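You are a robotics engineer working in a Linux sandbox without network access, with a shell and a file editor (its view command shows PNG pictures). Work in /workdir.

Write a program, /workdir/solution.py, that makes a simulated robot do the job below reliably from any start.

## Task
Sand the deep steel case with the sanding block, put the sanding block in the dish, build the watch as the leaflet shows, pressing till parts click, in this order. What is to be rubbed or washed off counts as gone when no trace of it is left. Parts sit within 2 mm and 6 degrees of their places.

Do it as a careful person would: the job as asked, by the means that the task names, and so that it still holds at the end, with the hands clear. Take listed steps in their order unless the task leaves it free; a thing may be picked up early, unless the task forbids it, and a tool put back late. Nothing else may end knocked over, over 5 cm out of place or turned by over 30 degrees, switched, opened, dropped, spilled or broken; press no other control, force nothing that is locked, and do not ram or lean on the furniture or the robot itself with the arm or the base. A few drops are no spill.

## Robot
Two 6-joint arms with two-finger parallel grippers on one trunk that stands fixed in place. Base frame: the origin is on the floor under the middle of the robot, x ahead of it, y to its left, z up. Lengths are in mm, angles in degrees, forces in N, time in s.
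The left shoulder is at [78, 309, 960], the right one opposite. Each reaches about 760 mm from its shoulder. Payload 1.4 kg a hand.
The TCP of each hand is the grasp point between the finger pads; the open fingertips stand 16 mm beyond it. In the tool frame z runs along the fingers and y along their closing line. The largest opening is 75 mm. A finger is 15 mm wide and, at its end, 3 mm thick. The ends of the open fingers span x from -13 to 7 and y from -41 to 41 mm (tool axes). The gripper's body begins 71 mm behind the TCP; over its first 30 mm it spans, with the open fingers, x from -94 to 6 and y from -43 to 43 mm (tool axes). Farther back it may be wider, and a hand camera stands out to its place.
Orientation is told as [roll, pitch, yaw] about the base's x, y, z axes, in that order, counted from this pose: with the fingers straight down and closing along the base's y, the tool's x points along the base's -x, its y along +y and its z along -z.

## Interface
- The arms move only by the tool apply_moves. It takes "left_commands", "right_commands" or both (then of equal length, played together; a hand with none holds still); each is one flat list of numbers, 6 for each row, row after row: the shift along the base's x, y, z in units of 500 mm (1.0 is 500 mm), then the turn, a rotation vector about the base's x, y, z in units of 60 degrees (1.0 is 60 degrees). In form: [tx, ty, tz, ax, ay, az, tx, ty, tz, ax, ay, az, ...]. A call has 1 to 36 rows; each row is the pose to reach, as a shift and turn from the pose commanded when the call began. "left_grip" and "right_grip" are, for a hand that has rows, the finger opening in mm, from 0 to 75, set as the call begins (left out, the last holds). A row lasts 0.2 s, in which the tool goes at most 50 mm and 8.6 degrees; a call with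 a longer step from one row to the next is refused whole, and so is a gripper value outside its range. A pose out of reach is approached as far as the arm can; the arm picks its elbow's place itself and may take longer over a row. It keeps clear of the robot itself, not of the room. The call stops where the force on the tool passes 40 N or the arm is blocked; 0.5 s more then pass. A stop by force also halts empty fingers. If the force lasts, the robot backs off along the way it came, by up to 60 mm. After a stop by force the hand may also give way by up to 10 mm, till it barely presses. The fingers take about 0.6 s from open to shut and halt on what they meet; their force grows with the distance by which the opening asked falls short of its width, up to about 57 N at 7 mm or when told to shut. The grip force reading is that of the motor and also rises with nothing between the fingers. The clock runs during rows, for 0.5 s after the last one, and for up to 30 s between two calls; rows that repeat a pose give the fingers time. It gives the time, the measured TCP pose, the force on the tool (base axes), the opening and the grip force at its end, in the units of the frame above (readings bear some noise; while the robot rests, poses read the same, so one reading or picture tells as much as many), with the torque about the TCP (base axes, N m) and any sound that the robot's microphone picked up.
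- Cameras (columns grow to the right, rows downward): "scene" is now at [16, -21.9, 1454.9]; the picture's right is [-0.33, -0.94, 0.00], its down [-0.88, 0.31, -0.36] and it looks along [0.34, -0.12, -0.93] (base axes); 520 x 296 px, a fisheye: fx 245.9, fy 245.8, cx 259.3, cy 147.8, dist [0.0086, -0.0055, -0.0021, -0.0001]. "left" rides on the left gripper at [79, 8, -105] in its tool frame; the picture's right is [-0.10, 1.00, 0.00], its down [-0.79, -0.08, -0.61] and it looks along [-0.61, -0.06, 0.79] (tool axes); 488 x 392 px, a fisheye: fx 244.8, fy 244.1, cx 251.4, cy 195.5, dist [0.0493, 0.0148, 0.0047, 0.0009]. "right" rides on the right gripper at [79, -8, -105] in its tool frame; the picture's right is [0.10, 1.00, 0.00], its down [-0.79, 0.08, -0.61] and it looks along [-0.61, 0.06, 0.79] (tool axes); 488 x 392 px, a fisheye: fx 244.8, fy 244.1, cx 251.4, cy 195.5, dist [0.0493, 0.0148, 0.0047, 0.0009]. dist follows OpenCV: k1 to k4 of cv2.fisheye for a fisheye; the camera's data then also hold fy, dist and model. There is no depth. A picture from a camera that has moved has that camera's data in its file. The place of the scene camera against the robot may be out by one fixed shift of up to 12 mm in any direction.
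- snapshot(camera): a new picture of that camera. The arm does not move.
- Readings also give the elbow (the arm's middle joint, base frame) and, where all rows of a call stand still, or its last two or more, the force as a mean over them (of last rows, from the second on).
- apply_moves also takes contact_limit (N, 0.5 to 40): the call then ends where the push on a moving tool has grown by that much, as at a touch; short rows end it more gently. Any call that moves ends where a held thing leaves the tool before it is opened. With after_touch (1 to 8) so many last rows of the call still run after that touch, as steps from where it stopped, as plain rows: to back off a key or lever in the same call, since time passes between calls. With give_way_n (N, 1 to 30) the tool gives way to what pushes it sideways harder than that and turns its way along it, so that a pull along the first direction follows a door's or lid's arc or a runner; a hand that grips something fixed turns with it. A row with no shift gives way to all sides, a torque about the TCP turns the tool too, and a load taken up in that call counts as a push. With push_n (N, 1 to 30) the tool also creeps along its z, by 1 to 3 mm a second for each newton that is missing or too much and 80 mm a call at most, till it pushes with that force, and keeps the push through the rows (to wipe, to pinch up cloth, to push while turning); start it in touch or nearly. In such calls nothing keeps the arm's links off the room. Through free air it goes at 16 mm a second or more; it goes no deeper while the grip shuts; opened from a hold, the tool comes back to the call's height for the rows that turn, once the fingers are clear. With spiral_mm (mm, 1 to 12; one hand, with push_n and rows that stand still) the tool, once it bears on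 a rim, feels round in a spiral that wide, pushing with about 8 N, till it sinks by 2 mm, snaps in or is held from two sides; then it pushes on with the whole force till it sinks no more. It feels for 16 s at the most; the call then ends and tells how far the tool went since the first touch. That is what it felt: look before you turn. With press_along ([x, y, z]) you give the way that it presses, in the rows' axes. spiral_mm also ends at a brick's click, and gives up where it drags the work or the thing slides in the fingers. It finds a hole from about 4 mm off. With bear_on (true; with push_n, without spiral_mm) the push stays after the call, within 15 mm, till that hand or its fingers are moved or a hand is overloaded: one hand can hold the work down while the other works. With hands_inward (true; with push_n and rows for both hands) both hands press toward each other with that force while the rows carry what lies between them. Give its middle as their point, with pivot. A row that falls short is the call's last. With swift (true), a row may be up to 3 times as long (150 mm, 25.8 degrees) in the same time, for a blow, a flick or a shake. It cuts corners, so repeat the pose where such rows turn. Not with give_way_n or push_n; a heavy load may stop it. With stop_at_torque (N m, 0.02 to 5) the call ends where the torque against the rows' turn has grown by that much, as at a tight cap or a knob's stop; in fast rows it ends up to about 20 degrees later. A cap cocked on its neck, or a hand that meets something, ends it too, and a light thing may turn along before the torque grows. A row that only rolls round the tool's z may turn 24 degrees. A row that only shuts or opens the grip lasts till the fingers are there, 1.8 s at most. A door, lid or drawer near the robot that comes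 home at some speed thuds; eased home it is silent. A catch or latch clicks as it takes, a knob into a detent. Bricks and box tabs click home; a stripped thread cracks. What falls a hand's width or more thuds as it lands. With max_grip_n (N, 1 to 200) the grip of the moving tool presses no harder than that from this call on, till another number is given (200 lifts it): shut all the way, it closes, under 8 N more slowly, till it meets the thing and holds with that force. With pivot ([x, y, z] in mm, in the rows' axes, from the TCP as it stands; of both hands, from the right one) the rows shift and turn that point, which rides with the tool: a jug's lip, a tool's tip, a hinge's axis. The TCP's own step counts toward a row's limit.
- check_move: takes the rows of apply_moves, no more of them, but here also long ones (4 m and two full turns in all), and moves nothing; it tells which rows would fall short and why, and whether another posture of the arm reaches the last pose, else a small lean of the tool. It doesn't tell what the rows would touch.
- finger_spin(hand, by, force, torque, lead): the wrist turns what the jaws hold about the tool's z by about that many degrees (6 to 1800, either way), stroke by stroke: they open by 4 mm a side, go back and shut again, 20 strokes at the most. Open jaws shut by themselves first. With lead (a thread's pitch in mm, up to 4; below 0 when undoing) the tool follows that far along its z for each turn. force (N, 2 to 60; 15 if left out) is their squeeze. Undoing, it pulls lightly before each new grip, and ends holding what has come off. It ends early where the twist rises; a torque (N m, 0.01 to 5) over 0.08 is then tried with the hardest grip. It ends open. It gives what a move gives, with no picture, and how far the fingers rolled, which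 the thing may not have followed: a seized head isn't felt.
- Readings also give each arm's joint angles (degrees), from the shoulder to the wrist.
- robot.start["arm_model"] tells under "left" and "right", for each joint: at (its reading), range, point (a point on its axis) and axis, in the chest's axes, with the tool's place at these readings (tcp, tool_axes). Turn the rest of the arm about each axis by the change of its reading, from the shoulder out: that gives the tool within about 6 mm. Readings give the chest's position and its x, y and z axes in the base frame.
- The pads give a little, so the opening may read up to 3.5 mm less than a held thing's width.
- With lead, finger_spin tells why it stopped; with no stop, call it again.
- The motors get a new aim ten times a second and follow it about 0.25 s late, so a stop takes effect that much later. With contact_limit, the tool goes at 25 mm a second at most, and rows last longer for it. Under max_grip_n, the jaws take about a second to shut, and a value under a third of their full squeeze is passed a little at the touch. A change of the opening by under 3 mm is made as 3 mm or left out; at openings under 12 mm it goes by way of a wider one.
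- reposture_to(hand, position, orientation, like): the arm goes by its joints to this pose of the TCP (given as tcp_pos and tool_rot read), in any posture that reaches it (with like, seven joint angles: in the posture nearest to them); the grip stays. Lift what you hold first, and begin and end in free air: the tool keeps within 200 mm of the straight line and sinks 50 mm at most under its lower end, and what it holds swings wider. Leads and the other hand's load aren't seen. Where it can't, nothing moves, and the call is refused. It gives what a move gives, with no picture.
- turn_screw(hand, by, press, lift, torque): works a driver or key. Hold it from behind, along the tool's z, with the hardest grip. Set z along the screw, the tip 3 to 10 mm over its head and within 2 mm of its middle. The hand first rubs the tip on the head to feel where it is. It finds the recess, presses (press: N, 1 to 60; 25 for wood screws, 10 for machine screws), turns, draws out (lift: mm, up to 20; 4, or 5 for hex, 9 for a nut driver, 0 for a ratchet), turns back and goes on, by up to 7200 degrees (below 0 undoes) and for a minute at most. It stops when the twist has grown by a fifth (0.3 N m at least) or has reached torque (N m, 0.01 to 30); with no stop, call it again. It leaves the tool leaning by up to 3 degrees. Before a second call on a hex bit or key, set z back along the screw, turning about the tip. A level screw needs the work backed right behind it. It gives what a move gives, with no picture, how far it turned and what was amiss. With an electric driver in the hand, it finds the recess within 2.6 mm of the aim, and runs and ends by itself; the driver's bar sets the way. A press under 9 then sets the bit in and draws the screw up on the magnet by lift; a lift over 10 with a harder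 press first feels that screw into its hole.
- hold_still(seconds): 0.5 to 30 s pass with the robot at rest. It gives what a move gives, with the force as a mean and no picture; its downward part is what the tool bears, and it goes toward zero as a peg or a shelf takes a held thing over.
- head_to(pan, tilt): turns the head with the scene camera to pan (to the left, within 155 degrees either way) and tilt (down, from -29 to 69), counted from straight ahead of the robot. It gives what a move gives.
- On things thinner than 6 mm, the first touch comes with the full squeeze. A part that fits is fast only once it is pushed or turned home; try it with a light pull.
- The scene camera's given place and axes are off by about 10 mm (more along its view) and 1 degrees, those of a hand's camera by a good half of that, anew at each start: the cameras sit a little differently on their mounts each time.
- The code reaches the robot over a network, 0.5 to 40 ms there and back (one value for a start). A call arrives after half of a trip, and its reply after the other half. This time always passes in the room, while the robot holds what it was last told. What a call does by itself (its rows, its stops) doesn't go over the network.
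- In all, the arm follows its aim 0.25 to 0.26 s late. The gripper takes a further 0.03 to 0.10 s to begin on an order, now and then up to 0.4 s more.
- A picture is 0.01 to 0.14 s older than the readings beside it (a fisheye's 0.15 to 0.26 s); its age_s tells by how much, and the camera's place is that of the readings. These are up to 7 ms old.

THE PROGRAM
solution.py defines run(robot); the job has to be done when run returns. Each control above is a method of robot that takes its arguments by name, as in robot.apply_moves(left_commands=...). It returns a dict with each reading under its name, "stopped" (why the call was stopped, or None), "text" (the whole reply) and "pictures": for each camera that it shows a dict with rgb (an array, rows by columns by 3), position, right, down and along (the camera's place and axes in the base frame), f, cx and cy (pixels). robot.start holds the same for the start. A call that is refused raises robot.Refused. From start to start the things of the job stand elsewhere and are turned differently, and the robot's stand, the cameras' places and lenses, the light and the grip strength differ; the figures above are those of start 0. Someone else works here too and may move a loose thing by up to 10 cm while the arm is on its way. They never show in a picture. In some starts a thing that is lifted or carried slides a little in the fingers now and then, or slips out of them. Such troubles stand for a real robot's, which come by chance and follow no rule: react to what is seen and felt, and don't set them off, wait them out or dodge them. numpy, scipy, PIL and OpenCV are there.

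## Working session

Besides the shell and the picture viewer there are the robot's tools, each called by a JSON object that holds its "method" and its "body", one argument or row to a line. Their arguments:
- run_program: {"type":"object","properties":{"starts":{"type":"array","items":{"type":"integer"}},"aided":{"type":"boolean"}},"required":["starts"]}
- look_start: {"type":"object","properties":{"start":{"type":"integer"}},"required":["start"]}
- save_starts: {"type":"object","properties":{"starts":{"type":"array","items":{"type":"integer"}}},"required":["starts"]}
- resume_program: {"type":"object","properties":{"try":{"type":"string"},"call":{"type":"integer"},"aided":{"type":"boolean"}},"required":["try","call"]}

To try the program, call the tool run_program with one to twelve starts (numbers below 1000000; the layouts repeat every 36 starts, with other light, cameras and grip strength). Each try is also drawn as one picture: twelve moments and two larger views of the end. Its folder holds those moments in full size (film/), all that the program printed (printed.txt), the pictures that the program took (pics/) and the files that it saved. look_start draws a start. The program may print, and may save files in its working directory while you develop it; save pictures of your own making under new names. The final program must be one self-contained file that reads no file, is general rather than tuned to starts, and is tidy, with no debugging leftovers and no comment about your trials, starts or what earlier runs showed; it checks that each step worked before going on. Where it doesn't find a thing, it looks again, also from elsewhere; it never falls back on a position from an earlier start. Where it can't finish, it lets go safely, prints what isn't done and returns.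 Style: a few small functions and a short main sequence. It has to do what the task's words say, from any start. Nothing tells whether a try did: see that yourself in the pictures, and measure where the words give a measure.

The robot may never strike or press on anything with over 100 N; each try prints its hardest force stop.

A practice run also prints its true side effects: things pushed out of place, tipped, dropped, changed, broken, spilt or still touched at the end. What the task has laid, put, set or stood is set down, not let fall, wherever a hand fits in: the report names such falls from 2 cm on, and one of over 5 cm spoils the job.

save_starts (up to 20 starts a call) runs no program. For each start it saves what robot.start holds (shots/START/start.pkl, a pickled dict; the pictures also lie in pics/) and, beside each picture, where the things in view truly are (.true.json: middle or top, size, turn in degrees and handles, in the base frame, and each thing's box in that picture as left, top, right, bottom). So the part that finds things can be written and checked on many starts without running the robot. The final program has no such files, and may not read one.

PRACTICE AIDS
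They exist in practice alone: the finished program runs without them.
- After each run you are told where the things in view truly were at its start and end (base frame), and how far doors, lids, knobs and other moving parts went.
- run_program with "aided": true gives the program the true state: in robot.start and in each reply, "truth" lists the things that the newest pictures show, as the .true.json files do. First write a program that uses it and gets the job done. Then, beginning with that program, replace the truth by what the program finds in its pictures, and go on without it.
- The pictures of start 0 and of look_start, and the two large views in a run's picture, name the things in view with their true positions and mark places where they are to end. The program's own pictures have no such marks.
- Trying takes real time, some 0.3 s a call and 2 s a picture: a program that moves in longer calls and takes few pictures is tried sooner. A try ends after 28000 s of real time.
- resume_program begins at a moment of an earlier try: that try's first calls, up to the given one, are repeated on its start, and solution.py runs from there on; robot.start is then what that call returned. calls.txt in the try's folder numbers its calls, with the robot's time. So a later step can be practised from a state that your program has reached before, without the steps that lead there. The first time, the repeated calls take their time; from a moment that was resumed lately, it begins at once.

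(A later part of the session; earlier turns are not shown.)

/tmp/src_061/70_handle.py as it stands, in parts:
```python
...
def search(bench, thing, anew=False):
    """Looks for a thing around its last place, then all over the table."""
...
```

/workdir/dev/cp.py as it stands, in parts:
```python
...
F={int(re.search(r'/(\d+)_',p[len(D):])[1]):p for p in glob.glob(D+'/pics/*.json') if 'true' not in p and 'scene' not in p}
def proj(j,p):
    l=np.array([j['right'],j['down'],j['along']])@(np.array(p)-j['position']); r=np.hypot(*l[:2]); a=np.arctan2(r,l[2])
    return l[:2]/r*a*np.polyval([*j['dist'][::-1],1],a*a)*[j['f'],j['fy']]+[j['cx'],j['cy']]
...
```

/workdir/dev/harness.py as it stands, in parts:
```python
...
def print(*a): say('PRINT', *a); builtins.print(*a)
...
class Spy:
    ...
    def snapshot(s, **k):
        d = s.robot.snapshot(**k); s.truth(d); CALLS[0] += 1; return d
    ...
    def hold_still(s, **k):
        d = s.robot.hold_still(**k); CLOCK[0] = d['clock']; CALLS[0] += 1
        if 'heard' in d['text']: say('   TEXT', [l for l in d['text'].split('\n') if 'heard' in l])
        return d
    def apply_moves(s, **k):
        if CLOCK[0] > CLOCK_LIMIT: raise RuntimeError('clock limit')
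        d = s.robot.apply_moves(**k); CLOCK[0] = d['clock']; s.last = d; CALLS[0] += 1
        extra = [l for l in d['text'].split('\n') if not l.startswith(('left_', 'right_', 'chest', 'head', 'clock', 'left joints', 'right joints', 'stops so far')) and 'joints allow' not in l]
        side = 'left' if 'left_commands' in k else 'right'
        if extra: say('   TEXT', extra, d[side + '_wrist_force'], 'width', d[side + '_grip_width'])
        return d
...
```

```bash
cd /workdir; P='TR\|TEXT\|PRINT' ./ev 62 333 330 | grep -v "snap" | cut -c1-210
```

```text
== 333
1789.9 TR before case 2,0 y-84 t0 z22..33 | dial 0,0 y-83 t0 z24..31 | glass 0,-1 y-69 t0 z33..38
1818.9 TR after clicks 1 case 2,0 y-84 t0 z22..33 | dial 0,0 y-83 t0 z24..31 | glass 0,-1 y-68 t0 z32..37
1886.1 TR before case 2,0 y-84 t0 z22..33 | dial 0,0 y-83 t0 z24..31 | glass 0,-1 y-68 t0 z32..37 | bezel 0,-1 y-69 t0 z32..39
1923.4 TR after clicks 1 case 2,0 y-84 t0 z22..33 | dial 0,0 y-83 t0 z24..31 | glass 0,0 y-68 t0 z32..37 | bezel 0,0 y-69 t0 z31..38
2078.1 TEXT ['stopped in row 1 (right hand): the force on the tool passed its limit at 40 N (the readings are from after the stop); the commanded pose is now the measured
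2404.8 TR before case 2,1 y-90 t0 z22..33 | dial 0,1 y-89 t0 z24..31 | glass 0,1 y-74 t0 z32..37 | bezel 0,1 y-75 t0 z31..38 | buckle -1,67 y-89 t1 z22..28
2433.6 TR after clicks 1 case 2,1 y-88 t0 z22..33 | dial 0,1 y-87 t0 z24..31 | glass 0,1 y-72 t0 z32..37 | bezel 0,1 y-73 t0 z31..38 | buckle -3,68 y-87 t0 z22..26
2568 TR before case 2,1 y-88 t0 z22..33 | dial 0,1 y-87 t0 z24..31 | glass 0,1 y-72 t0 z32..37 | bezel 0,1 y-73 t0 z31..38 | buckle -3,68 y-87 t0 z22..26 | tail 3,-79 y-8
2603.3 TR after clicks 1 case 2,1 y-88 t0 z22..33 | dial 0,1 y-87 t0 z24..31 | glass 0,1 y-72 t0 z32..37 | bezel 0,1 y-73 t0 z31..38 | buckle -3,68 y-87 t0 z22..26 | tail
== 330
1700.5 TEXT ['stopped in row 2 (left hand): the held thing left the tool; the commanded pose is now the measured one'] [-2.2, 0.8, -0.3] width 27.3
1700.5 PRINT the glass slipped out
1700.5 TR before case 3,0 y-96 t0 z22..33 | dial 1,0 y-95 t0 z24..31 | glass 2,1 y83 t1 z44..50
1729.8 TR after clicks 1 case 2,1 y-94 t0 z22..33 | dial 0,1 y-97 t0 z24..31 | glass 0,1 y78 t0 z32..37
1780.4 TEXT ['stopped in row 32 (left hand): the held thing left the tool; the commanded pose is now the measured one'] [-4.6, 2.2, -0.3] width 16.8
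1780.4 PRINT the bezel slipped out
1849.7 TR before case 2,1 y-94 t0 z22..33 | dial 1,1 y-97 t0 z24..31 | glass 0,1 y78 t0 z32..37 | bezel 0,1 y149 t0 z32..39
1879.6 TR after clicks 1 case 2,1 y-94 t0 z22..33 | dial 0,1 y-97 t0 z24..31 | glass 0,1 y78 t0 z32..37 | bezel 0,1 y149 t0 z31..38
2028.8 TR before case 2,0 y-91 t0 z22..33 | dial 0,0 y-94 t0 z24..31 | glass 0,0 y81 t0 z32..37 | bezel 0,0 y152 t0 z31..38 | buckle 0,66 y-90 t1 z22..28
2056.2 TR after clicks 1 case 2,0 y-91 t0 z22..33 | dial 0,0 y-94 t0 z24..31 | glass 0,0 y80 t0 z32..37 | bezel 0,0 y151 t0 z31..38 | buckle 0,66 y-90 t0 z22..26
2132.3 TR before case 2,1 y-91 t0 z22..33 | dial 0,1 y-94 t0 z24..31 | glass 0,1 y80 t0 z32..37 | bezel 0,1 y151 t0 z31..38 | buckle 0,68 y-90 t0 z22..26 | tail -2,-79 y-
2158.3 TR after clicks 1 case 2,1 y-91 t0 z22..33 | dial 0,1 y-94 t0 z24..31 | glass 0,1 y80 t0 z32..37 | bezel 0,1 y151 t0 z31..38 | buckle 0,68 y-90 t0 z22..26 | tail -
```

```bash
cd /workdir; head -12 runs/061_start328/calls.txt; grep -c snapshot runs/061_start328/calls.txt; ls runs/061_start328/pics | grep -c json; ls runs/061_start328/pics | grep json | sort -n | sed -n '1,8p;$p' | tr '\n' ' '; grep snapshot runs/061_start328/calls.txt | sed -n '1,5p;$p'; grep -v "apply_moves$\|snapshot$\|hold_still$\|reposture_to$" runs/061_start328/calls.txt | head
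```

```text
1 1.4 s reposture_to
2 6.8 s apply_moves
3 7.5 s reposture_to
4 8.3 s reposture_to
5 16.0 s apply_moves
6 19.8 s apply_moves
7 20.5 s reposture_to
8 21.6 s hold_still
9 21.6 s snapshot
10 23.5 s reposture_to
11 25.7 s apply_moves
12 26.4 s reposture_to
171
174
000_left.json 000_right.json 000_scene.json 012_left.json 018_left.json 024_left.json 030_left.json 044_right.json 1811_right.json 9 21.6 s snapshot
14 27.5 s snapshot
19 34.1 s snapshot
24 41.2 s snapshot
34 71.2 s snapshot
1744 2297.1 s snapshot
```

```bash
cd /workdir; python3 - <<'P'
s=open('dev/cp.py').read()
s=s.replace("def proj(j,p):","C=[int(l.split()[0]) for l in open(D+'/calls.txt') if 'snapshot' in l]; F=dict(zip(C,[F[k] for k in sorted(F) if k]))\ndef proj(j,p):")
open('dev/cp.py','w').write(s)
P
python3 dev/cp.py 61 328 list 1800 2320; echo; python3 dev/cp.py 61 327 list 1850 2100
```

```text
1378 r 1803 385 70 768 | 1388 r 1814 383 71 762 | 1392 r 1819 382 69 777 | 1398 r 1827 525 -97 790 | 1404 r 1833 525 -97 787 | 1414 r 1845 525 -97 781 | 1419 r 1850 524 -97 803 | 1424 r 1858 524 -98 787 | 1430 r 1864 524 -101 790 | 1436 r 1871 524 -100 784 | 1447 r 1887 541 -99 797 | 1453 r 1902 344 -283 775 | 1459 r 1915 348 -285 753 | 1465 r 1923 347 -285 744 | 1470 r 1930 341 -286 755 | 1477 r 1946 522 -27 793 | 1483 r 1953 520 -21 779 | 1489 r 1959 520 -25 772 | 1494 r 1964 519 -25 793 | 1499 r 1974 540 -95 797 | 1504 r 1979 524 -96 787 | 1510 r 1985 524 -96 780 | 1516 r 1992 526 -96 774 | 1526 r 2003 541 -96 797 | 1531 r 2013 519 -25 788 | 1537 r 2020 522 -19 775 | 1547 r 2031 518 -19 767 | 1553 r 2038 515 -20 764 | 1563 r 2050 516 -20 766 | 1571 r 2064 540 -92 795 | 1576 r 2069 525 -96 788 | 1582 r 2075 525 -97 780 | 1592 r 2087 525 -97 773 | 1602 r 2098 542 -97 796 | 1607 r 2108 521 -25 786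 | 1613 r 2115 519 -21 770 | 1623 r 2127 520 -20 763 | 1631 r 2141 539 -93 795 | 1636 r 2146 525 -96 788 | 1642 r 2152 524 -97 781 | 1648 r 2158 525 -97 774 | 1658 r 2170 542 -98 796 | 1664 r 2185 424 -306 781 | 1670 r 2194 426 -303 764 | 1676 r 2201 425 -302 756 | 1681 r 2208 423 -308 768 | 1687 r 2219 519 -179 787 | 1693 r 2225 517 -180 775 | 1703 r 2238 518 -176 768 | 1708 r 2243 516 -177 790 | 1713 r 2254 542 -97 801 | 1718 r 2262 522 -111 788 | 1724 r 2269 524 -113 784 | 1730 r 2276 524 -110 780 | 1739 r 2288 517 -325 869 | 1744 r 2297 544 -98 801 | 
1405 l 1852 577 45 788 | 1416 l 1869 504 51 894 | 1421 l 1875 576 40 795 | 1427 l 1881 577 41 789 | 1433 l 1888 575 41 780 | 1441 l 1901 576 44 794 | 1447 l 1908 574 45 787 | 1453 l 1915 576 46 781 | 1461 l 1927 576 44 793 | 1467 l 1933 576 45 792 | 1473 l 1940 577 45 788 | 1481 l 1953 504 51 894 | 1486 l 1962 468 24 879 | 1491 l 1972 386 93 866 | 1501 r 2001 492 -82 872 | 1506 r 2011 381 -34 865 | 1516 l 2041 495 145 870 | 1521 l 2049 563 175 873 | 1526 l 2055 487 238 864 | 1531 l 2062 407 87 864 | 1541 r 2087 403 -73 869 | 1546 r 2094 426 -245 866 | 
```

```bash
cd /workdir; python3 dev/cp.py 61 328 520,-65,765 2.2 90 3 1499 1526 1563 1571 1602 1613 1623 1631 1744
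```

```text
(no output)
```

View /workdir/v/a.png

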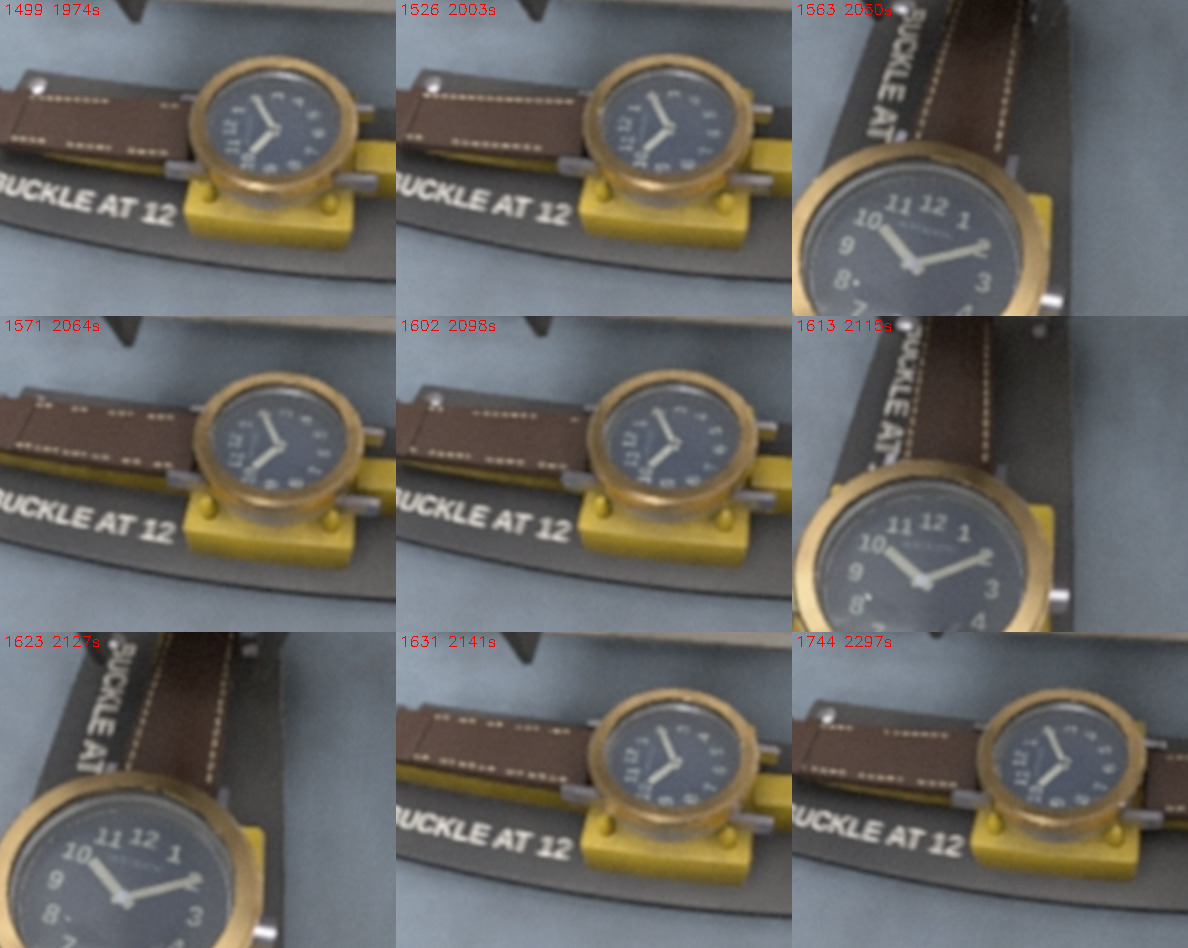

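```bash
cd /workdir; cat > dev/s9.py <<'E'
import glob,re,sys
for f in sorted(glob.glob('/workdir/runs/0*/log.txt')):
    run=int(f.split('/')[-2][:3])
    if run<int(sys.argv[1]): continue
    L=open(f).read().split('\n')
    for i,l in enumerate(L):
        m=re.search(r'> press (buckle|tail)',l)
        if not m: continue
        n=m[1]; j=next((k for k in range(i,len(L)) if 'TR after' in L[k]),None)
        if j is None: continue
        def y(l,w):
            m=re.search(w+r' (-?\d+),(-?\d+) y(-?\d+)',l); return m and int(m[3])+90
        b=L[i-1]; a=L[j]; lk=[x for x in L[i:j] if ' look #' in x]
        if not lk or None in (y(b,'case'),y(b,n),y(a,'case'),y(a,n)): continue
        m=re.search(r'#\d+ (\w+) \((\S+) (\S+) (\S+) y(\S+) t(\S+)\)',lk[-1]); st=[re.search(r'stage (\d+)',x)[1] for x in L[i:j] if ' stage ' in x]
        print(f.split('/')[-2][1:].replace('_start','/'),n[0],m[1][0],f'x{float(m[2]):.1f} yaw{float(m[5]):.0f} t{float(m[6]):.0f}',f"c{y(b,'case')}>{y(a,'case')} s{y(b,n)}>{y(a,n)} rel {y(b,n)-y(b,'case')}>{y(a,n)-y(a,'case')}",st[-1:] and st[-1],re.search(r'clicks (\d)',a)[1])
E
python3 dev/s9.py 50 | awk '{printf "%s%s", $0, (NR%2?"   ||   ":"\n")}'
```

```text
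52/293 b l x3.2 yaw0 t18 c-1>-1 s2>3 rel 3>4 [] 1   ||   52/293 t r x1.7 yaw-2 t18 c-1>-1 s-1>-1 rel 0>0 [] 1
52/294 b l x3.8 yaw1 t18 c0>0 s-2>-3 rel -2>-3 [] 0   ||   52/294 b l x3.7 yaw1 t20 c0>0 s-3>-2 rel -3>-2 [] 0
52/294 b l x-0.7 yaw-11 t18 c1>1 s3>3 rel 2>2 [] 0   ||   52/294 b l x-1.0 yaw-10 t20 c1>1 s3>3 rel 2>2 [] 0
52/294 b l x0.7 yaw2 t18 c3>3 s2>2 rel -1>-1 [] 0   ||   52/294 b l x2.6 yaw2 t20 c3>4 s2>1 rel -1>-3 [] 0
52/294 b l x2.3 yaw-1 t17 c6>6 s0>1 rel -6>-5 [] 0   ||   52/294 b l x2.4 yaw-0 t20 c6>6 s1>3 rel -5>-3 [] 0
52/294 b l x1.8 yaw1 t18 c4>5 s2>2 rel -2>-3 [] 0   ||   52/294 b l x1.8 yaw1 t19 c5>5 s2>2 rel -3>-3 [] 0
52/294 b l x2.5 yaw0 t18 c0>0 s0>1 rel 0>1 [] 0   ||   52/294 b l x3.5 yaw1 t20 c0>0 s1>1 rel 1>1 [] 0
52/294 b l x2.3 yaw1 t18 c2>2 s1>1 rel -1>-1 [] 0   ||   52/294 b l x3.6 yaw1 t19 c2>3 s1>1 rel -1>-2 [] 0
52/294 b l x3.8 yaw-1 t18 c-2>-2 s1>1 rel 3>3 [] 0   ||   52/294 b l x3.8 yaw-0 t20 c-2>-2 s1>1 rel 3>3 [] 0
52/307 b l x5.3 yaw6 t30 c3>0 s-4>-3 rel -7>-3 [] 0   ||   52/307 b l x7.9 yaw12 t30 c0>-3 s-3>-6 rel -3>-3 [] 1
52/307 t r x7.3 yaw-14 t21 c-3>-3 s-2>-2 rel 1>1 [] 1   ||   52/322 b r x6.1 yaw6 t21 c-1>-1 s1>0 rel 2>1 [] 1
52/322 t r x2.7 yaw-0 t18 c0>0 s0>0 rel 0>0 [] 1   ||   55/291 b l x9.0 yaw10 t21 c2>2 s-5>-4 rel -7>-6 38 1
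55/291 t r x6.3 yaw-14 t30 c1>1 s-2>-3 rel -3>-4 38 1   ||   55/294 b l x3.6 yaw1 t18 c2>1 s4>4 rel 2>3 38 1
55/294 t l x4.1 yaw1 t18 c1>1 s0>0 rel -1>-1 11 1   ||   55/305 b l x-0.5 yaw-10 t30 c4>2 s2>0 rel -2>-2 38 1
55/305 t r x6.5 yaw-14 t29 c8>8 s-1>14 rel -9>6 38 1   ||   55/307 b l x6.4 yaw6 t30 c1>8 s1>8 rel 0>0 38 1
55/307 t r x8.7 yaw-10 t21 c-1>-1 s3>3 rel 4>4 38 1   ||   55/320 b r x4.0 yaw0 t18 c-6>-1 s-2>-3 rel 4>-2 26 1
55/320 t r x2.5 yaw-2 t18 c-1>-1 s-2>-2 rel -1>-1 11 1   ||   56/291 b l x6.0 yaw6 t21 c0>0 s0>1 rel 0>1 38 0
56/291 b l x5.2 yaw6 t23 c0>1 s1>1 rel 1>0 38 1   ||   56/291 t r x5.9 yaw-13 t29 c-1>-7 s-1>-6 rel 0>1 38 1
56/293 b r x-1.2 yaw-11 t18 c1>1 s1>1 rel 0>0 26 1   ||   56/293 t r x8.1 yaw-12 t18 c0>0 s0>0 rel 0>0 18 1
56/297 b l x2.7 yaw0 t18 c0>0 s0>0 rel 0>0 11 1   ||   56/297 t l x7.2 yaw-12 t21 c0>0 s1>1 rel 1>1 18 1
56/305 b l x-0.7 yaw-10 t29 c2>1 s0>0 rel -2>-1 38 1   ||   56/305 t r x8.7 yaw-12 t30 c0>1 s6>7 rel 6>6 38 1
56/307 b r x7.8 yaw12 t34 c0>-1 s-1>-2 rel -1>-1 38 1   ||   56/307 t r x7.7 yaw-14 t21 c-1>-1 s-4>-3 rel -3>-2 38 0
56/307 t r x8.3 yaw-13 t22 c-1>-1 s-3>-4 rel -2>-3 38 1   ||   57/291 b l x4.2 yaw6 t21 c1>0 s0>1 rel -1>1 38 0
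57/291 b l x5.0 yaw6 t23 c0>0 s1>1 rel 1>1 38 1   ||   57/291 t r x7.6 yaw-13 t29 c0>-3 s-1>-3 rel -1>0 38 1
57/319 b l x-0.6 yaw-11 t18 c0>0 s-1>-1 rel -1>-1 18 1   ||   57/319 t l x7.0 yaw-12 t18 c0>0 s0>0 rel 0>0 11 1
57/321 b l x-0.6 yaw-12 t18 c0>1 s-1>0 rel -1>-1 38 1   ||   57/321 t r x7.9 yaw-12 t18 c0>0 s1>1 rel 1>1 11 1
58/305 b l x0.4 yaw-12 t30 c-1>-3 s-1>-3 rel 0>0 38 1   ||   58/305 t r x8.2 yaw-14 t29 c-1>-1 s-2>-2 rel -1>-1 38 1
58/310 b l x6.5 yaw5 t21 c-1>-2 s-3>-5 rel -2>-3 38 1   ||   58/310 t r x4.4 yaw-8 t30 c-2>-4 s-3>-5 rel -1>-1 38 1
59/291 b l x7.7 yaw12 t21 c0>-1 s0>1 rel 0>2 38 1   ||   59/291 t r x8.8 yaw-13 t30 c-1>-4 s-1>-4 rel 0>0 38 1
59/292 b r x7.3 yaw12 t21 c0>0 s0>0 rel 0>0 38 1   ||   59/292 t r x3.8 yaw-0 t17 c0>-1 s0>0 rel 0>1 11 1
59/305 b l x0.4 yaw-12 t29 c0>-1 s-2>-4 rel -2>-3 38 1   ||   59/305 t r x8.2 yaw-12 t30 c0>0 s1>1 rel 1>1 38 1
59/307 b l x6.6 yaw7 t30 c1>6 s0>5 rel -1>-1 38 1   ||   59/307 t r x8.7 yaw-12 t21 c0>0 s0>0 rel 0>0 38 1
59/310 b l x7.1 yaw6 t21 c0>0 s0>0 rel 0>0 5 1   ||   59/310 t r x7.5 yaw-13 t29 c0>-8 s0>-8 rel 0>0 38 1
59/318 b r x8.7 yaw11 t25 c0>-1 s0>0 rel 0>1 38 1   ||   59/318 t r x4.6 yaw-1 t17 c-1>-1 s-1>-1 rel 0>0 11 1
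62/324 b r x6.3 yaw6 t34 c0>0 s0>0 rel 0>0 5 1   ||   62/324 t r x8.7 yaw-12 t21 c0>0 s0>0 rel 0>0 11 1
62/327 b l x9.3 yaw12 t21 c0>-1 s-1>-1 rel -1>0 38 1   ||   62/327 t r x7.7 yaw-13 t29 c-1>-2 s-1>-2 rel 0>0 11 1
62/330 b l x-0.9 yaw-13 t18 c-1>-1 s0>0 rel 1>1 18 1   ||   62/330 t l x6.8 yaw-13 t18 c-1>-1 s-1>-1 rel 0>0 11 1
62/333 b l x3.5 yaw0 t18 c0>2 s1>3 rel 1>1 38 1   ||   62/333 t l x7.9 yaw-10 t21 c2>2 s2>2 rel 0>0 18 1
```

```bash
cd /workdir; cat > dev/s10.py <<'E'
import glob,re,sys
name=sys.argv[2]
for f in sorted(glob.glob('/workdir/runs/0*/log.txt')):
    run=int(f.split('/')[-2][:3])
    if run<int(sys.argv[1]): continue
    L=open(f).read().split('\n'); out=''
    for i,l in enumerate(L):
        if re.search(r'> pinch '+name,l) and 'straighten' not in ''.join(L[max(0,i-12):i]): out+=' P'
        if '> let_go' in l:
            lk=[x for x in L[max(0,i-6):i] if ' look #' in x and 'load' in x]
            m=lk and re.search(r'#\d+ (\w).* y(\S+) t(\S+)\) holder.*load q (\S+) .* at \((\S+) (\S+) (\S+) y\S+ t(\S+)\) T\[.* t(\d+)\] E\[(\S+) (\S+) (\S+)\]',lk[-1])
            nxt=''.join(L[i:i+14])
            if m and '> press '+name in nxt: out+=f' {m[1]} y{float(m[2]):.0f} t{float(m[3]):.0f} q{m[4]} ({m[5]},{m[6]},{m[7]} t{m[8]}/{m[9]}) E({m[10]},{m[11]},{m[12]})'
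        if '> press '+name in l:
            m=re.search(name+r' (-?\d+),(-?\d+) y\S+ t(\d+) z(\d+)',L[i-1]); c=re.search(r'case (-?\d+),(-?\d+)',L[i-1]); a=next((x for x in L[i:] if 'TR after' in x),'clicks ?')
            out+=(f' [{int(m[1])-int(c[1])+2},{int(m[2])-int(c[2])} t{m[3]}]' if m and c else ' [?]')+re.search(r'clicks (.)',a)[1]
    if out: print(f.split('/')[-2][1:].replace('_start','/'),out)
E
python3 dev/s10.py 44 glass
```

```text
52/291  l y-44 t24 q0.76 (-0.9,0.5,35.3 t0.1/0) E(-1.1,0.5,0.9) [0,0 t0]1
52/293  l y-61 t9 q0.83 (-0.1,0.4,35.8 t0.3/1) E(-0.3,0.4,0.4) [0,0 t0]1
52/294  l y-89 t9 q0.80 (-0.1,0.2,36.0 t0.2/0) E(-0.3,-0.8,-0.4) [0,0 t0]1
52/305  l y-30 t29 q0.66 (-0.3,0.2,36.7 t0.1/1) E(-0.5,0.2,0.3) [-1,0 t0]0 P P [-1,0 t0]0 P P
52/307  r y2 t25 q0.39 (0.4,-0.6,36.9 t0.1/1) E(0.2,-0.6,-0.5) [0,0 t0]1
52/322  r y15 t20 q0.49 (0.2,0.3,35.9 t0.1/0) E(-0.0,0.3,-0.5) [0,0 t0]1
55/291  l y-45 t24 q0.84 (0.5,0.7,37.7 t0.1/1) E(0.3,-0.3,0.3) [0,0 t0]1
55/293  l y-134 t8 q0.67 (0.3,-0.0,37.4 t0.0/0) E(0.1,-0.0,0.0) [0,0 t0]1
55/294  l y-90 t9 q0.84 (-0.3,0.3,36.9 t0.4/0) E(-0.5,-0.7,-0.5) [0,0 t0]1
55/305  l y-30 t30 q0.59 (0.2,0.7,36.2 t0.4/0) E(-1.0,-0.3,0.8) [0,1 t0]1
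55/307  r y15 t24 q0.38 (0.7,-0.2,36.0 t0.2/1) E(2.5,0.8,-2.4) [-1,1 t0]1
55/320  r y-30 t8 q0.81 (0.8,0.3,37.4 t0.5/0) E(0.5,0.3,0.0) [0,0 t0]1
56/291  l y-45 t25 q0.68 (0.3,0.6,35.7 t0.2/1) E(0.1,-1.4,-0.7) [0,0 t0]1
56/292  r y-60 t14 q0.59 (1.3,0.1,36.8 t0.5/1) E(0.1,0.1,0.4) [0,0 t0]1
56/293  l y-16 t8 q0.75 (0.0,-0.2,37.3 t0.2/1) E(-0.2,-0.2,-0.1) [0,0 t0]1
56/297  l y-120 t14 q0.72 (1.0,0.4,36.3 t0.2/0) E(-0.2,-0.6,-0.1) [-1,0 t0]1
56/305  l y-30 t28 q0.65 (0.1,-0.1,34.6 t0.4/1) E(-0.1,-0.1,0.2) [0,1 t0]1
56/307  r y31 t24 q0.38 (1.1,0.0,37.0 t0.1/0) E(0.9,0.0,-0.4) [0,0 t0]1
57/291  l y-46 t25 q0.70 (0.8,-1.0,35.6 t0.2/0) E(-0.4,-0.0,0.2) [0,0 t0]1
57/292  r y-60 t14 q0.63 (-0.1,0.2,37.2 t0.4/1) E(-0.4,0.1,-0.2) [0,0 t0]1
57/305  l y-31 t29 q0.72 (0.3,-1.2,36.8 t0.1/1) E(0.1,-0.2,0.4) [0,0 t0]1
57/319  l y-75 t8 q0.86 (0.0,-0.1,36.0 t0.6/0) E(-0.2,-0.1,-0.4) [0,0 t0]1
57/321  l y-30 t8 q0.58 (0.4,0.3,36.8 t0.4/1) E(0.2,-0.7,0.4) [0,0 t0]1
58/292  r y-60 t15 q0.53 (1.0,-0.4,37.9 t0.2/1) E(-0.2,-0.4,0.5) [0,0 t0]1
58/305  l y-30 t30 q0.71 (0.1,-0.0,37.5 t0.2/1) E(-1.1,0.9,1.1) [-1,1 t0]1
58/307  r y15 t24 q0.45 (1.1,-0.4,35.6 t0.4/1) E(1.9,0.6,-1.8) [-1,0 t0]1
58/310  l y-31 t20 q0.34 (0.8,-0.4,36.2 t0.3/0) E(-0.4,-0.4,-0.2) [0,0 t0]1
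59/291  l y8 t24 q0.49 (1.2,1.8,35.7 t0.1/1) E(1.0,-0.2,-0.7) [0,0 t0]1
59/292  r y-70 t15 q0.56 (0.1,-0.3,38.0 t0.1/1) E(-0.1,-0.3,-0.4) [-1,0 t0]1
59/305  l y-35 t29 q0.62 (1.4,0.8,36.5 t0.2/1) E(-0.8,0.8,1.1) [2,-1 t0]0 P P [2,-2 t1]1
59/307  r y53 t25 q0.46 (0.2,-0.8,35.9 t0.2/1) E(0.0,1.2,-0.5) [0,0 t0]1
59/310  l y-23 t20 q0.22 (1.2,1.7,36.1 t0.2/1) E(0.0,-0.3,-0.3) [0,0 t0]1
59/318  r y54 t19 q0.49 (0.5,0.6,36.1 t0.2/1) E(0.3,0.6,-0.3) [0,0 t0]1
62/324  r y47 t29 q0.86 (-0.2,-0.7,36.7 t0.2/1) E(0.6,0.3,0.3) [0,0 t0]1
62/327  l y8 t24 q0.74 (0.9,1.2,36.2 t0.0/1) E(0.7,0.2,-0.2) [0,0 t0]1
62/330  [1,1 t1]1
62/333  l y-38 t8 q0.65 (-0.1,-1.2,37.7 t0.2/1) E(-0.3,-0.2,0.3) [0,-1 t0]1
```

```bash
cd /workdir; sed -n '1428,1441p' runs/061_start327/calls.txt | tr '\n' ';'; echo; python3 dev/cp.py 61 327 list 1780 1860; cat > solution.py <<'E'
def show(d):
    for t in d.get("truth") or []:
        if t["name"] in ("deep steel case", "domed watch glass"):
            print(t["name"], t["centre"], t["foot_top_z"], t.get("tilt"), t.get("yaw"))
    print(d.get("left_grip_width"), d.get("left_tcp_pos"), d.get("left_tool_rot"))


def run(robot):
    show(robot.start)
    show(robot.snapshot(camera="left"))
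    for w in (52, 49, 46, 43, 40):
        robot.apply_moves(left_commands=[0.0] * 24, left_grip=w, max_grip_n=8)
        d = robot.hold_still(seconds=.6)
        print(w, d["left_grip_width"], d["left_tcp_pos"])
        show(robot.snapshot(camera="left"))
E
```

```text
1428 1883.6 s apply_moves;1429 1884.8 s apply_moves;1430 1885.9 s apply_moves;1431 1887.5 s apply_moves;1432 1888.6 s hold_still;1433 1888.6 s snapshot;1434 1890.1 s apply_moves;1435 1891.5 s apply_moves;1436 1892.8 s apply_moves;1437 1893.6 s reposture_to;1438 1900.0 s apply_moves;1439 1900.7 s reposture_to;1440 1901.8 s hold_still;1441 1901.9 s snapshot;
1350 l 1785 514 274 770 | 1356 l 1791 514 275 762 | 1360 l 1796 512 275 778 | 1367 l 1809 577 45 796 | 1373 l 1815 580 45 791 | 1383 l 1828 580 46 785 | 1388 l 1833 579 47 806 | 1393 l 1838 574 45 787 | 1399 l 1846 576 44 793 | 1405 l 1852 577 45 788 | 
```

{"method": "resume_program", "body": {
  "try": "061_start327",
  "call": 1433,
  "aided": true
}}

```text
start 327: the program ran to its end; ended at 1901 s after 16 calls; force stops 0; side effects: ww case is still touched; picture: runs/063_start327/film.png
truly, at the start (base frame, mm): sanding block middle [475.0, 43.0, 751.0], turned 116.0 degrees; deep steel case middle [572.0, 50.0, 768.0], turned -90.0 degrees; dish top [567.0, -165.0, 744.0], turned 16.0 degrees; movement ring middle [564.0, 275.0, 759.0], turned -88.0 degrees; dial movement middle [567.0, 205.0, 760.0], turned -158.0 degrees; domed watch glass middle [508.0, 273.0, 759.0], turned -88.0 degrees; fluted bezel middle [511.0, 203.0, 760.0], turned -88.0 degrees; buckle strap middle [451.0, -238.0, 747.0], turned -69.0 degrees; tail strap middle [457.0, -152.0, 759.0], turned -77.0 degrees; strap rest middle [436.0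, -158.0, 748.0], turned -77.0 degrees; watch parts board middle [538.0, 239.0, 749.0], turned -88.0 degrees; dish middle [567.0, -165.0, 747.0], turned 16.0 degrees; red tin middle [490.0, -395.0, 752.0], turned -80.0 degrees
truly, at the end (base frame, mm): sanding block middle [567.0, -166.0, 755.0], turned -74.0 degrees; deep steel case middle [573.0, 50.0, 768.0], turned -95.0 degrees; dish top [567.0, -165.0, 744.0], turned 16.0 degrees; dial movement middle [571.0, 50.0, 768.0], turned -94.0 degrees; domed watch glass middle [570.0, 50.0, 776.0], turned -89.0 degrees; fluted bezel middle [511.0, 203.0, 760.0], turned -88.0 degrees; buckle strap middle [451.0, -238.0, 747.0], turned -69.0 degrees; tail strap middle [457.0, -152.0, 759.0], turned -77.0 degrees; watch parts board middle [538.0, 239.0, 749.0], turned -88.0 degrees; dish middle [567.0, -165.0, 747.0], turned 16.0 degrees; strap rest middle [436.0, -158.0, 748.0], turned -77.0 degrees; watch leaflet middle [824.0, -43.0, 873.0], turned -100.0 degrees; red tin middle [490.0, -395.0, 752.0], turned -80.0 degrees; parcel box left front ear middle [468.0, -492.0, 741.0], turned to -0.0 degrees (shut 90.0, open 0.0); parcel box inner wall middle [421.0, -620.0, 741.0], turned to 0.0 degrees (shut 90.0, open 0.0); parcel box wall top middle [446.0, -620.0, 741.0], turned to -0.0 degrees (shut 90.0, open 0.0)
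truly, parts that move: parcel box left front ear turns from 90 (shut) to 0 (open) degrees: -0 at the start, -0 to -0 on the way, -0 at the end; parcel box inner wall turns from 90 (shut) to 0 (open) degrees: 0 at the start, 0 to 0 on the way, 0 at the end; parcel box wall top turns from 90 (shut) to 0 (open) degrees: -0 at the start, -0 to -0 on the way, -0 at the end; parcel box front wall turns from 90 (shut) to 0 (open) degrees: -0 at the start, -0 to -0 on the way, -0 at the end; parcel box left side turns from 90 (shut) to 0 (open) degrees: 0 at the start, 0 to 0 on the way, 0 at the end; parcel box left back ear turns from 90 (shut) to 0 (open) degrees: 0 at the start, 0 to 0 on the way, 0 at the end
deep steel case [573.0, 50.0, 768.0] [762.0, 773.0] 0 -95.0
domed watch glass [574.0, 50.0, 775.0] [771.0, 779.0] 6 -91.0
56.9 [570.0, 44.9, 793.9] [1.5, -26.2, -50.5]
deep steel case [573.0, 50.0, 768.0] [762.0, 773.0] 0 -95.0
domed watch glass [574.0, 50.0, 775.0] [771.0, 779.0] 6 -91.0
None None None
52 52.9 [571.0, 44.8, 794.2]
deep steel case [573.0, 50.0, 768.0] [762.0, 773.0] 0 -95.0
domed watch glass [574.0, 50.0, 775.0] [771.0, 779.0] 6 -91.0
None None None
49 49.0 [570.1, 45.3, 790.5]
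deep steel case [573.0, 50.0, 768.0] [762.0, 773.0] 0 -95.0
domed watch glass [574.0, 50.0, 775.0] [771.0, 779.0] 6 -91.0
None None None
46 45.0 [569.9, 45.6, 790.7]
deep steel case [573.0, 50.0, 768.0] [762.0, 773.0] 0 -95.0
domed watch glass [574.0, 50.0, 775.0] [771.0, 779.0] 6 -91.0
None None None
43 43.2 [568.8, 45.0, 790.7]
deep steel case [573.0, 50.0, 768.0] [762.0, 774.0] 1 -95.0
domed watch glass [570.0, 50.0, 776.0] [773.0, 779.0] 1 -89.0
None None None
40 43.2 [568.9, 45.0, 790.7]
deep steel case [573.0, 50.0, 768.0] [762.0, 774.0] 1 -95.0
domed watch glass [570.0, 50.0, 776.0] [773.0, 779.0] 1 -89.0
None None None
```

```bash
cd /workdir; cat > solution.py <<'E'
def show(d):
    for t in d.get("truth") or []:
        if t["name"] in ("domed watch glass",):
            print(t["name"], t["centre"], t["foot_top_z"], t.get("tilt"), t.get("yaw"))


def run(robot):
    for w in (41, 56):
        d = robot.apply_moves(left_commands=[0.0] * 24, left_grip=w, max_grip_n=8)
        print(w, d["left_grip_width"], d["left_grasp_force"], d["left_tcp_pos"], d["clock"])
        robot.hold_still(seconds=.6)
        show(robot.snapshot(camera="left"))
E
```

```text
(no output)
```

{"method": "resume_program", "body": {
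  "try": "061_start327",
  "call": 1433,
  "aided": true
}}

```text
start 327: the program ran to its end; ended at 1895 s after 6 calls; force stops 0; side effects: none; picture: runs/064_start327/film.png
truly, at the start (base frame, mm): sanding block middle [475.0, 43.0, 751.0], turned 116.0 degrees; deep steel case middle [572.0, 50.0, 768.0], turned -90.0 degrees; dish top [567.0, -165.0, 744.0], turned 16.0 degrees; movement ring middle [564.0, 275.0, 759.0], turned -88.0 degrees; dial movement middle [567.0, 205.0, 760.0], turned -158.0 degrees; domed watch glass middle [508.0, 273.0, 759.0], turned -88.0 degrees; fluted bezel middle [511.0, 203.0, 760.0], turned -88.0 degrees; buckle strap middle [451.0, -238.0, 747.0], turned -69.0 degrees; tail strap middle [457.0, -152.0, 759.0], turned -77.0 degrees; strap rest middle [436.0, -158.0, 748.0], turned -77.0 degrees; watch parts board middle [538.0, 239.0, 749.0], turned -88.0 degrees; dish middle [567.0, -165.0, 747.0], turned 16.0 degrees; red tin middle [490.0, -395.0, 752.0], turned -80.0 degrees
truly, at the end (base frame, mm): sanding block middle [567.0, -166.0, 755.0], turned -74.0 degrees; deep steel case middle [573.0, 50.0, 768.0], turned -95.0 degrees; dish top [567.0, -165.0, 744.0], turned 16.0 degrees; dial movement middle [571.0, 50.0, 768.0], turned -95.0 degrees; domed watch glass middle [498.0, 147.0, 742.0], turned 120.0 degrees; fluted bezel middle [511.0, 203.0, 760.0], turned -88.0 degrees; buckle strap middle [451.0, -238.0, 747.0], turned -69.0 degrees; tail strap middle [457.0, -152.0, 759.0], turned -77.0 degrees; watch parts board middle [538.0, 239.0, 749.0], turned -88.0 degrees; dish middle [567.0, -165.0, 747.0], turned 16.0 degrees; strap rest middle [436.0, -158.0, 748.0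], turned -77.0 degrees; watch leaflet middle [824.0, -43.0, 873.0], turned -100.0 degrees; red tin middle [490.0, -395.0, 752.0], turned -80.0 degrees; parcel box left front ear middle [468.0, -492.0, 741.0], turned to -0.0 degrees (shut 90.0, open 0.0); parcel box inner wall middle [421.0, -620.0, 741.0], turned to 0.0 degrees (shut 90.0, open 0.0); parcel box wall top middle [446.0, -620.0, 741.0], turned to -0.0 degrees (shut 90.0, open 0.0)
truly, parts that move: parcel box left front ear turns from 90 (shut) to 0 (open) degrees: -0 at the start, -0 to -0 on the way, -0 at the end; parcel box inner wall turns from 90 (shut) to 0 (open) degrees: 0 at the start, 0 to 0 on the way, 0 at the end; parcel box wall top turns from 90 (shut) to 0 (open) degrees: -0 at the start, -0 to -0 on the way, -0 at the end
41 42.9 8.6 [569.8, 44.6, 790.8] 1890.8
domed watch glass [498.0, 147.0, 742.0] [740.0, 745.0] 0 120.0
56 55.9 0.1 [569.4, 45.4, 791.0] 1893.4
domed watch glass [498.0, 147.0, 742.0] [740.0, 745.0] 0 120.0
```

```bash
cd /workdir; sed -i 's/for w in (41, 56)/for w in (0, 0, 56)/; s/max_grip_n=8/max_grip_n=4/' solution.py
```

```text
(no output)
```

{"method": "resume_program", "body": {
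  "try": "061_start327",
  "call": 1433,
  "aided": true
}}

```text
start 327: the program ran to its end; ended at 1897 s after 9 calls; force stops 0; side effects: none; picture: runs/065_start327/film.png
truly, at the start (base frame, mm): sanding block middle [475.0, 43.0, 751.0], turned 116.0 degrees; deep steel case middle [572.0, 50.0, 768.0], turned -90.0 degrees; dish top [567.0, -165.0, 744.0], turned 16.0 degrees; movement ring middle [564.0, 275.0, 759.0], turned -88.0 degrees; dial movement middle [567.0, 205.0, 760.0], turned -158.0 degrees; domed watch glass middle [508.0, 273.0, 759.0], turned -88.0 degrees; fluted bezel middle [511.0, 203.0, 760.0], turned -88.0 degrees; buckle strap middle [451.0, -238.0, 747.0], turned -69.0 degrees; tail strap middle [457.0, -152.0, 759.0], turned -77.0 degrees; strap rest middle [436.0, -158.0, 748.0], turned -77.0 degrees; watch parts board middle [538.0, 239.0, 749.0], turned -88.0 degrees; dish middle [567.0, -165.0, 747.0], turned 16.0 degrees; red tin middle [490.0, -395.0, 752.0], turned -80.0 degrees
truly, at the end (base frame, mm): sanding block middle [567.0, -166.0, 755.0], turned -74.0 degrees; deep steel case middle [573.0, 50.0, 768.0], turned -95.0 degrees; dish top [567.0, -165.0, 744.0], turned 16.0 degrees; dial movement middle [571.0, 50.0, 768.0], turned -95.0 degrees; domed watch glass middle [498.0, 147.0, 742.0], turned 120.0 degrees; fluted bezel middle [511.0, 203.0, 760.0], turned -88.0 degrees; buckle strap middle [451.0, -238.0, 747.0], turned -69.0 degrees; tail strap middle [457.0, -152.0, 759.0], turned -77.0 degrees; watch parts board middle [538.0, 239.0, 749.0], turned -88.0 degrees; dish middle [567.0, -165.0, 747.0], turned 16.0 degrees; strap rest middle [436.0, -158.0, 748.0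], turned -77.0 degrees; watch leaflet middle [824.0, -43.0, 873.0], turned -100.0 degrees; red tin middle [490.0, -395.0, 752.0], turned -80.0 degrees; parcel box left front ear middle [468.0, -492.0, 741.0], turned to -0.0 degrees (shut 90.0, open 0.0); parcel box inner wall middle [421.0, -620.0, 741.0], turned to 0.0 degrees (shut 90.0, open 0.0); parcel box wall top middle [446.0, -620.0, 741.0], turned to -0.0 degrees (shut 90.0, open 0.0)
truly, parts that move: parcel box left front ear turns from 90 (shut) to 0 (open) degrees: -0 at the start, -0 to -0 on the way, -0 at the end; parcel box inner wall turns from 90 (shut) to 0 (open) degrees: 0 at the start, 0 to 0 on the way, 0 at the end; parcel box wall top turns from 90 (shut) to 0 (open) degrees: -0 at the start, -0 to -0 on the way, -0 at the end
0 43.0 5.8 [570.0, 45.1, 790.8] 1891.0
domed watch glass [498.0, 147.0, 742.0] [740.0, 745.0] 0 120.0
0 43.0 6.9 [570.0, 45.1, 790.8] 1893.4
domed watch glass [498.0, 147.0, 742.0] [740.0, 745.0] 0 120.0
56 56.0 0.1 [569.8, 44.8, 790.8] 1896.1
domed watch glass [498.0, 147.0, 742.0] [740.0, 745.0] 0 120.0
```

```bash
cd /workdir; sed -n '1374,1388p' runs/061_start327/calls.txt | tr '\n' ';'; cat > solution.py <<'E'
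def show(d):
    for t in d.get("truth") or []:
        if t["name"] in ("domed watch glass", "deep steel case"):
            print(t["name"], t["centre"], t["foot_top_z"], t.get("tilt"), t.get("yaw"))


def run(robot):
    d = robot.hold_still(seconds=.6)
    print(d["left_grip_width"], d["left_tcp_pos"], d["left_tool_rot"])
    show(robot.snapshot(camera="left"))
    for w in (48,):
        d = robot.apply_moves(left_commands=[0.0] * 24, left_grip=w)
        print(w, d["left_grip_width"], d["left_grasp_force"], d["left_tcp_pos"], d["clock"])
        robot.hold_still(seconds=.6)
        show(robot.snapshot(camera="left"))
E
```

```text
1374 1817.7 s apply_moves;1375 1818.8 s apply_moves;1376 1820.0 s apply_moves;1377 1821.5 s apply_moves;1378 1823.0 s apply_moves;1379 1824.2 s apply_moves;1380 1825.3 s apply_moves;1381 1826.9 s apply_moves;1382 1828.0 s hold_still;1383 1828.0 s snapshot;1384 1829.6 s apply_moves;1385 1830.9 s apply_moves;1386 1832.1 s apply_moves;1387 1833.2 s hold_still;1388 1833.2 s snapshot;
```

{"method": "resume_program", "body": {
  "try": "061_start327",
  "call": 1383,
  "aided": true
}}

```text
start 327: the program ran to its end; ended at 1832 s after 5 calls; force stops 0; side effects: none; picture: runs/066_start327/film.png
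truly, at the start (base frame, mm): sanding block middle [475.0, 43.0, 751.0], turned 116.0 degrees; deep steel case middle [572.0, 50.0, 768.0], turned -90.0 degrees; dish top [567.0, -165.0, 744.0], turned 16.0 degrees; movement ring middle [564.0, 275.0, 759.0], turned -88.0 degrees; dial movement middle [567.0, 205.0, 760.0], turned -158.0 degrees; domed watch glass middle [508.0, 273.0, 759.0], turned -88.0 degrees; fluted bezel middle [511.0, 203.0, 760.0], turned -88.0 degrees; buckle strap middle [451.0, -238.0, 747.0], turned -69.0 degrees; tail strap middle [457.0, -152.0, 759.0], turned -77.0 degrees; strap rest middle [436.0, -158.0, 748.0], turned -77.0 degrees; watch parts board middle [538.0, 239.0, 749.0], turned -88.0 degrees; dish middle [567.0, -165.0, 747.0], turned 16.0 degrees; red tin middle [490.0, -395.0, 752.0], turned -80.0 degrees
truly, at the end (base frame, mm): sanding block middle [567.0, -166.0, 755.0], turned -74.0 degrees; deep steel case middle [573.0, 50.0, 768.0], turned -95.0 degrees; dish top [567.0, -165.0, 744.0], turned 16.0 degrees; dial movement middle [571.0, 50.0, 768.0], turned -95.0 degrees; domed watch glass middle [574.0, 50.0, 775.0], turned -91.0 degrees; fluted bezel middle [511.0, 203.0, 760.0], turned -88.0 degrees; buckle strap middle [451.0, -238.0, 747.0], turned -69.0 degrees; tail strap middle [457.0, -152.0, 759.0], turned -77.0 degrees; watch parts board middle [538.0, 239.0, 749.0], turned -88.0 degrees; dish middle [567.0, -165.0, 747.0], turned 16.0 degrees; strap rest middle [436.0, -158.0, 748.0], turned -77.0 degrees; watch leaflet middle [824.0, -43.0, 873.0], turned -100.0 degrees; red tin middle [490.0, -395.0, 752.0], turned -80.0 degrees; parcel box left front ear middle [468.0, -492.0, 741.0],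 turned to -0.0 degrees (shut 90.0, open 0.0); parcel box inner wall middle [421.0, -620.0, 741.0], turned to 0.0 degrees (shut 90.0, open 0.0); parcel box wall top middle [446.0, -620.0, 741.0], turned to -0.0 degrees (shut 90.0, open 0.0)
truly, parts that move: parcel box left front ear turns from 90 (shut) to 0 (open) degrees: -0 at the start, -0 to -0 on the way, -0 at the end; parcel box inner wall turns from 90 (shut) to 0 (open) degrees: 0 at the start, 0 to 0 on the way, 0 at the end; parcel box wall top turns from 90 (shut) to 0 (open) degrees: -0 at the start, -0 to -0 on the way, -0 at the end; parcel box front wall turns from 90 (shut) to 0 (open) degrees: -0 at the start, -0 to -0 on the way, -0 at the end; parcel box left side turns from 90 (shut) to 0 (open) degrees: 0 at the start, 0 to 0 on the way, 0 at the end; parcel box left back ear turns from 90 (shut) to 0 (open) degrees: 0 at the start, 0 to 0 on the way, 0 at the end
38.6 [572.9, 44.2, 798.6] [-1.3, -27.5, 11.1]
deep steel case [573.0, 50.0, 768.0] [762.0, 773.0] 0 -95.0
domed watch glass [574.0, 50.0, 777.0] [774.0, 779.0] 1 -91.0
48 47.6 0.1 [572.6, 44.5, 798.1] 1830.7
deep steel case [573.0, 50.0, 768.0] [762.0, 773.0] 0 -95.0
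domed watch glass [574.0, 50.0, 775.0] [771.0, 779.0] 6 -91.0
```

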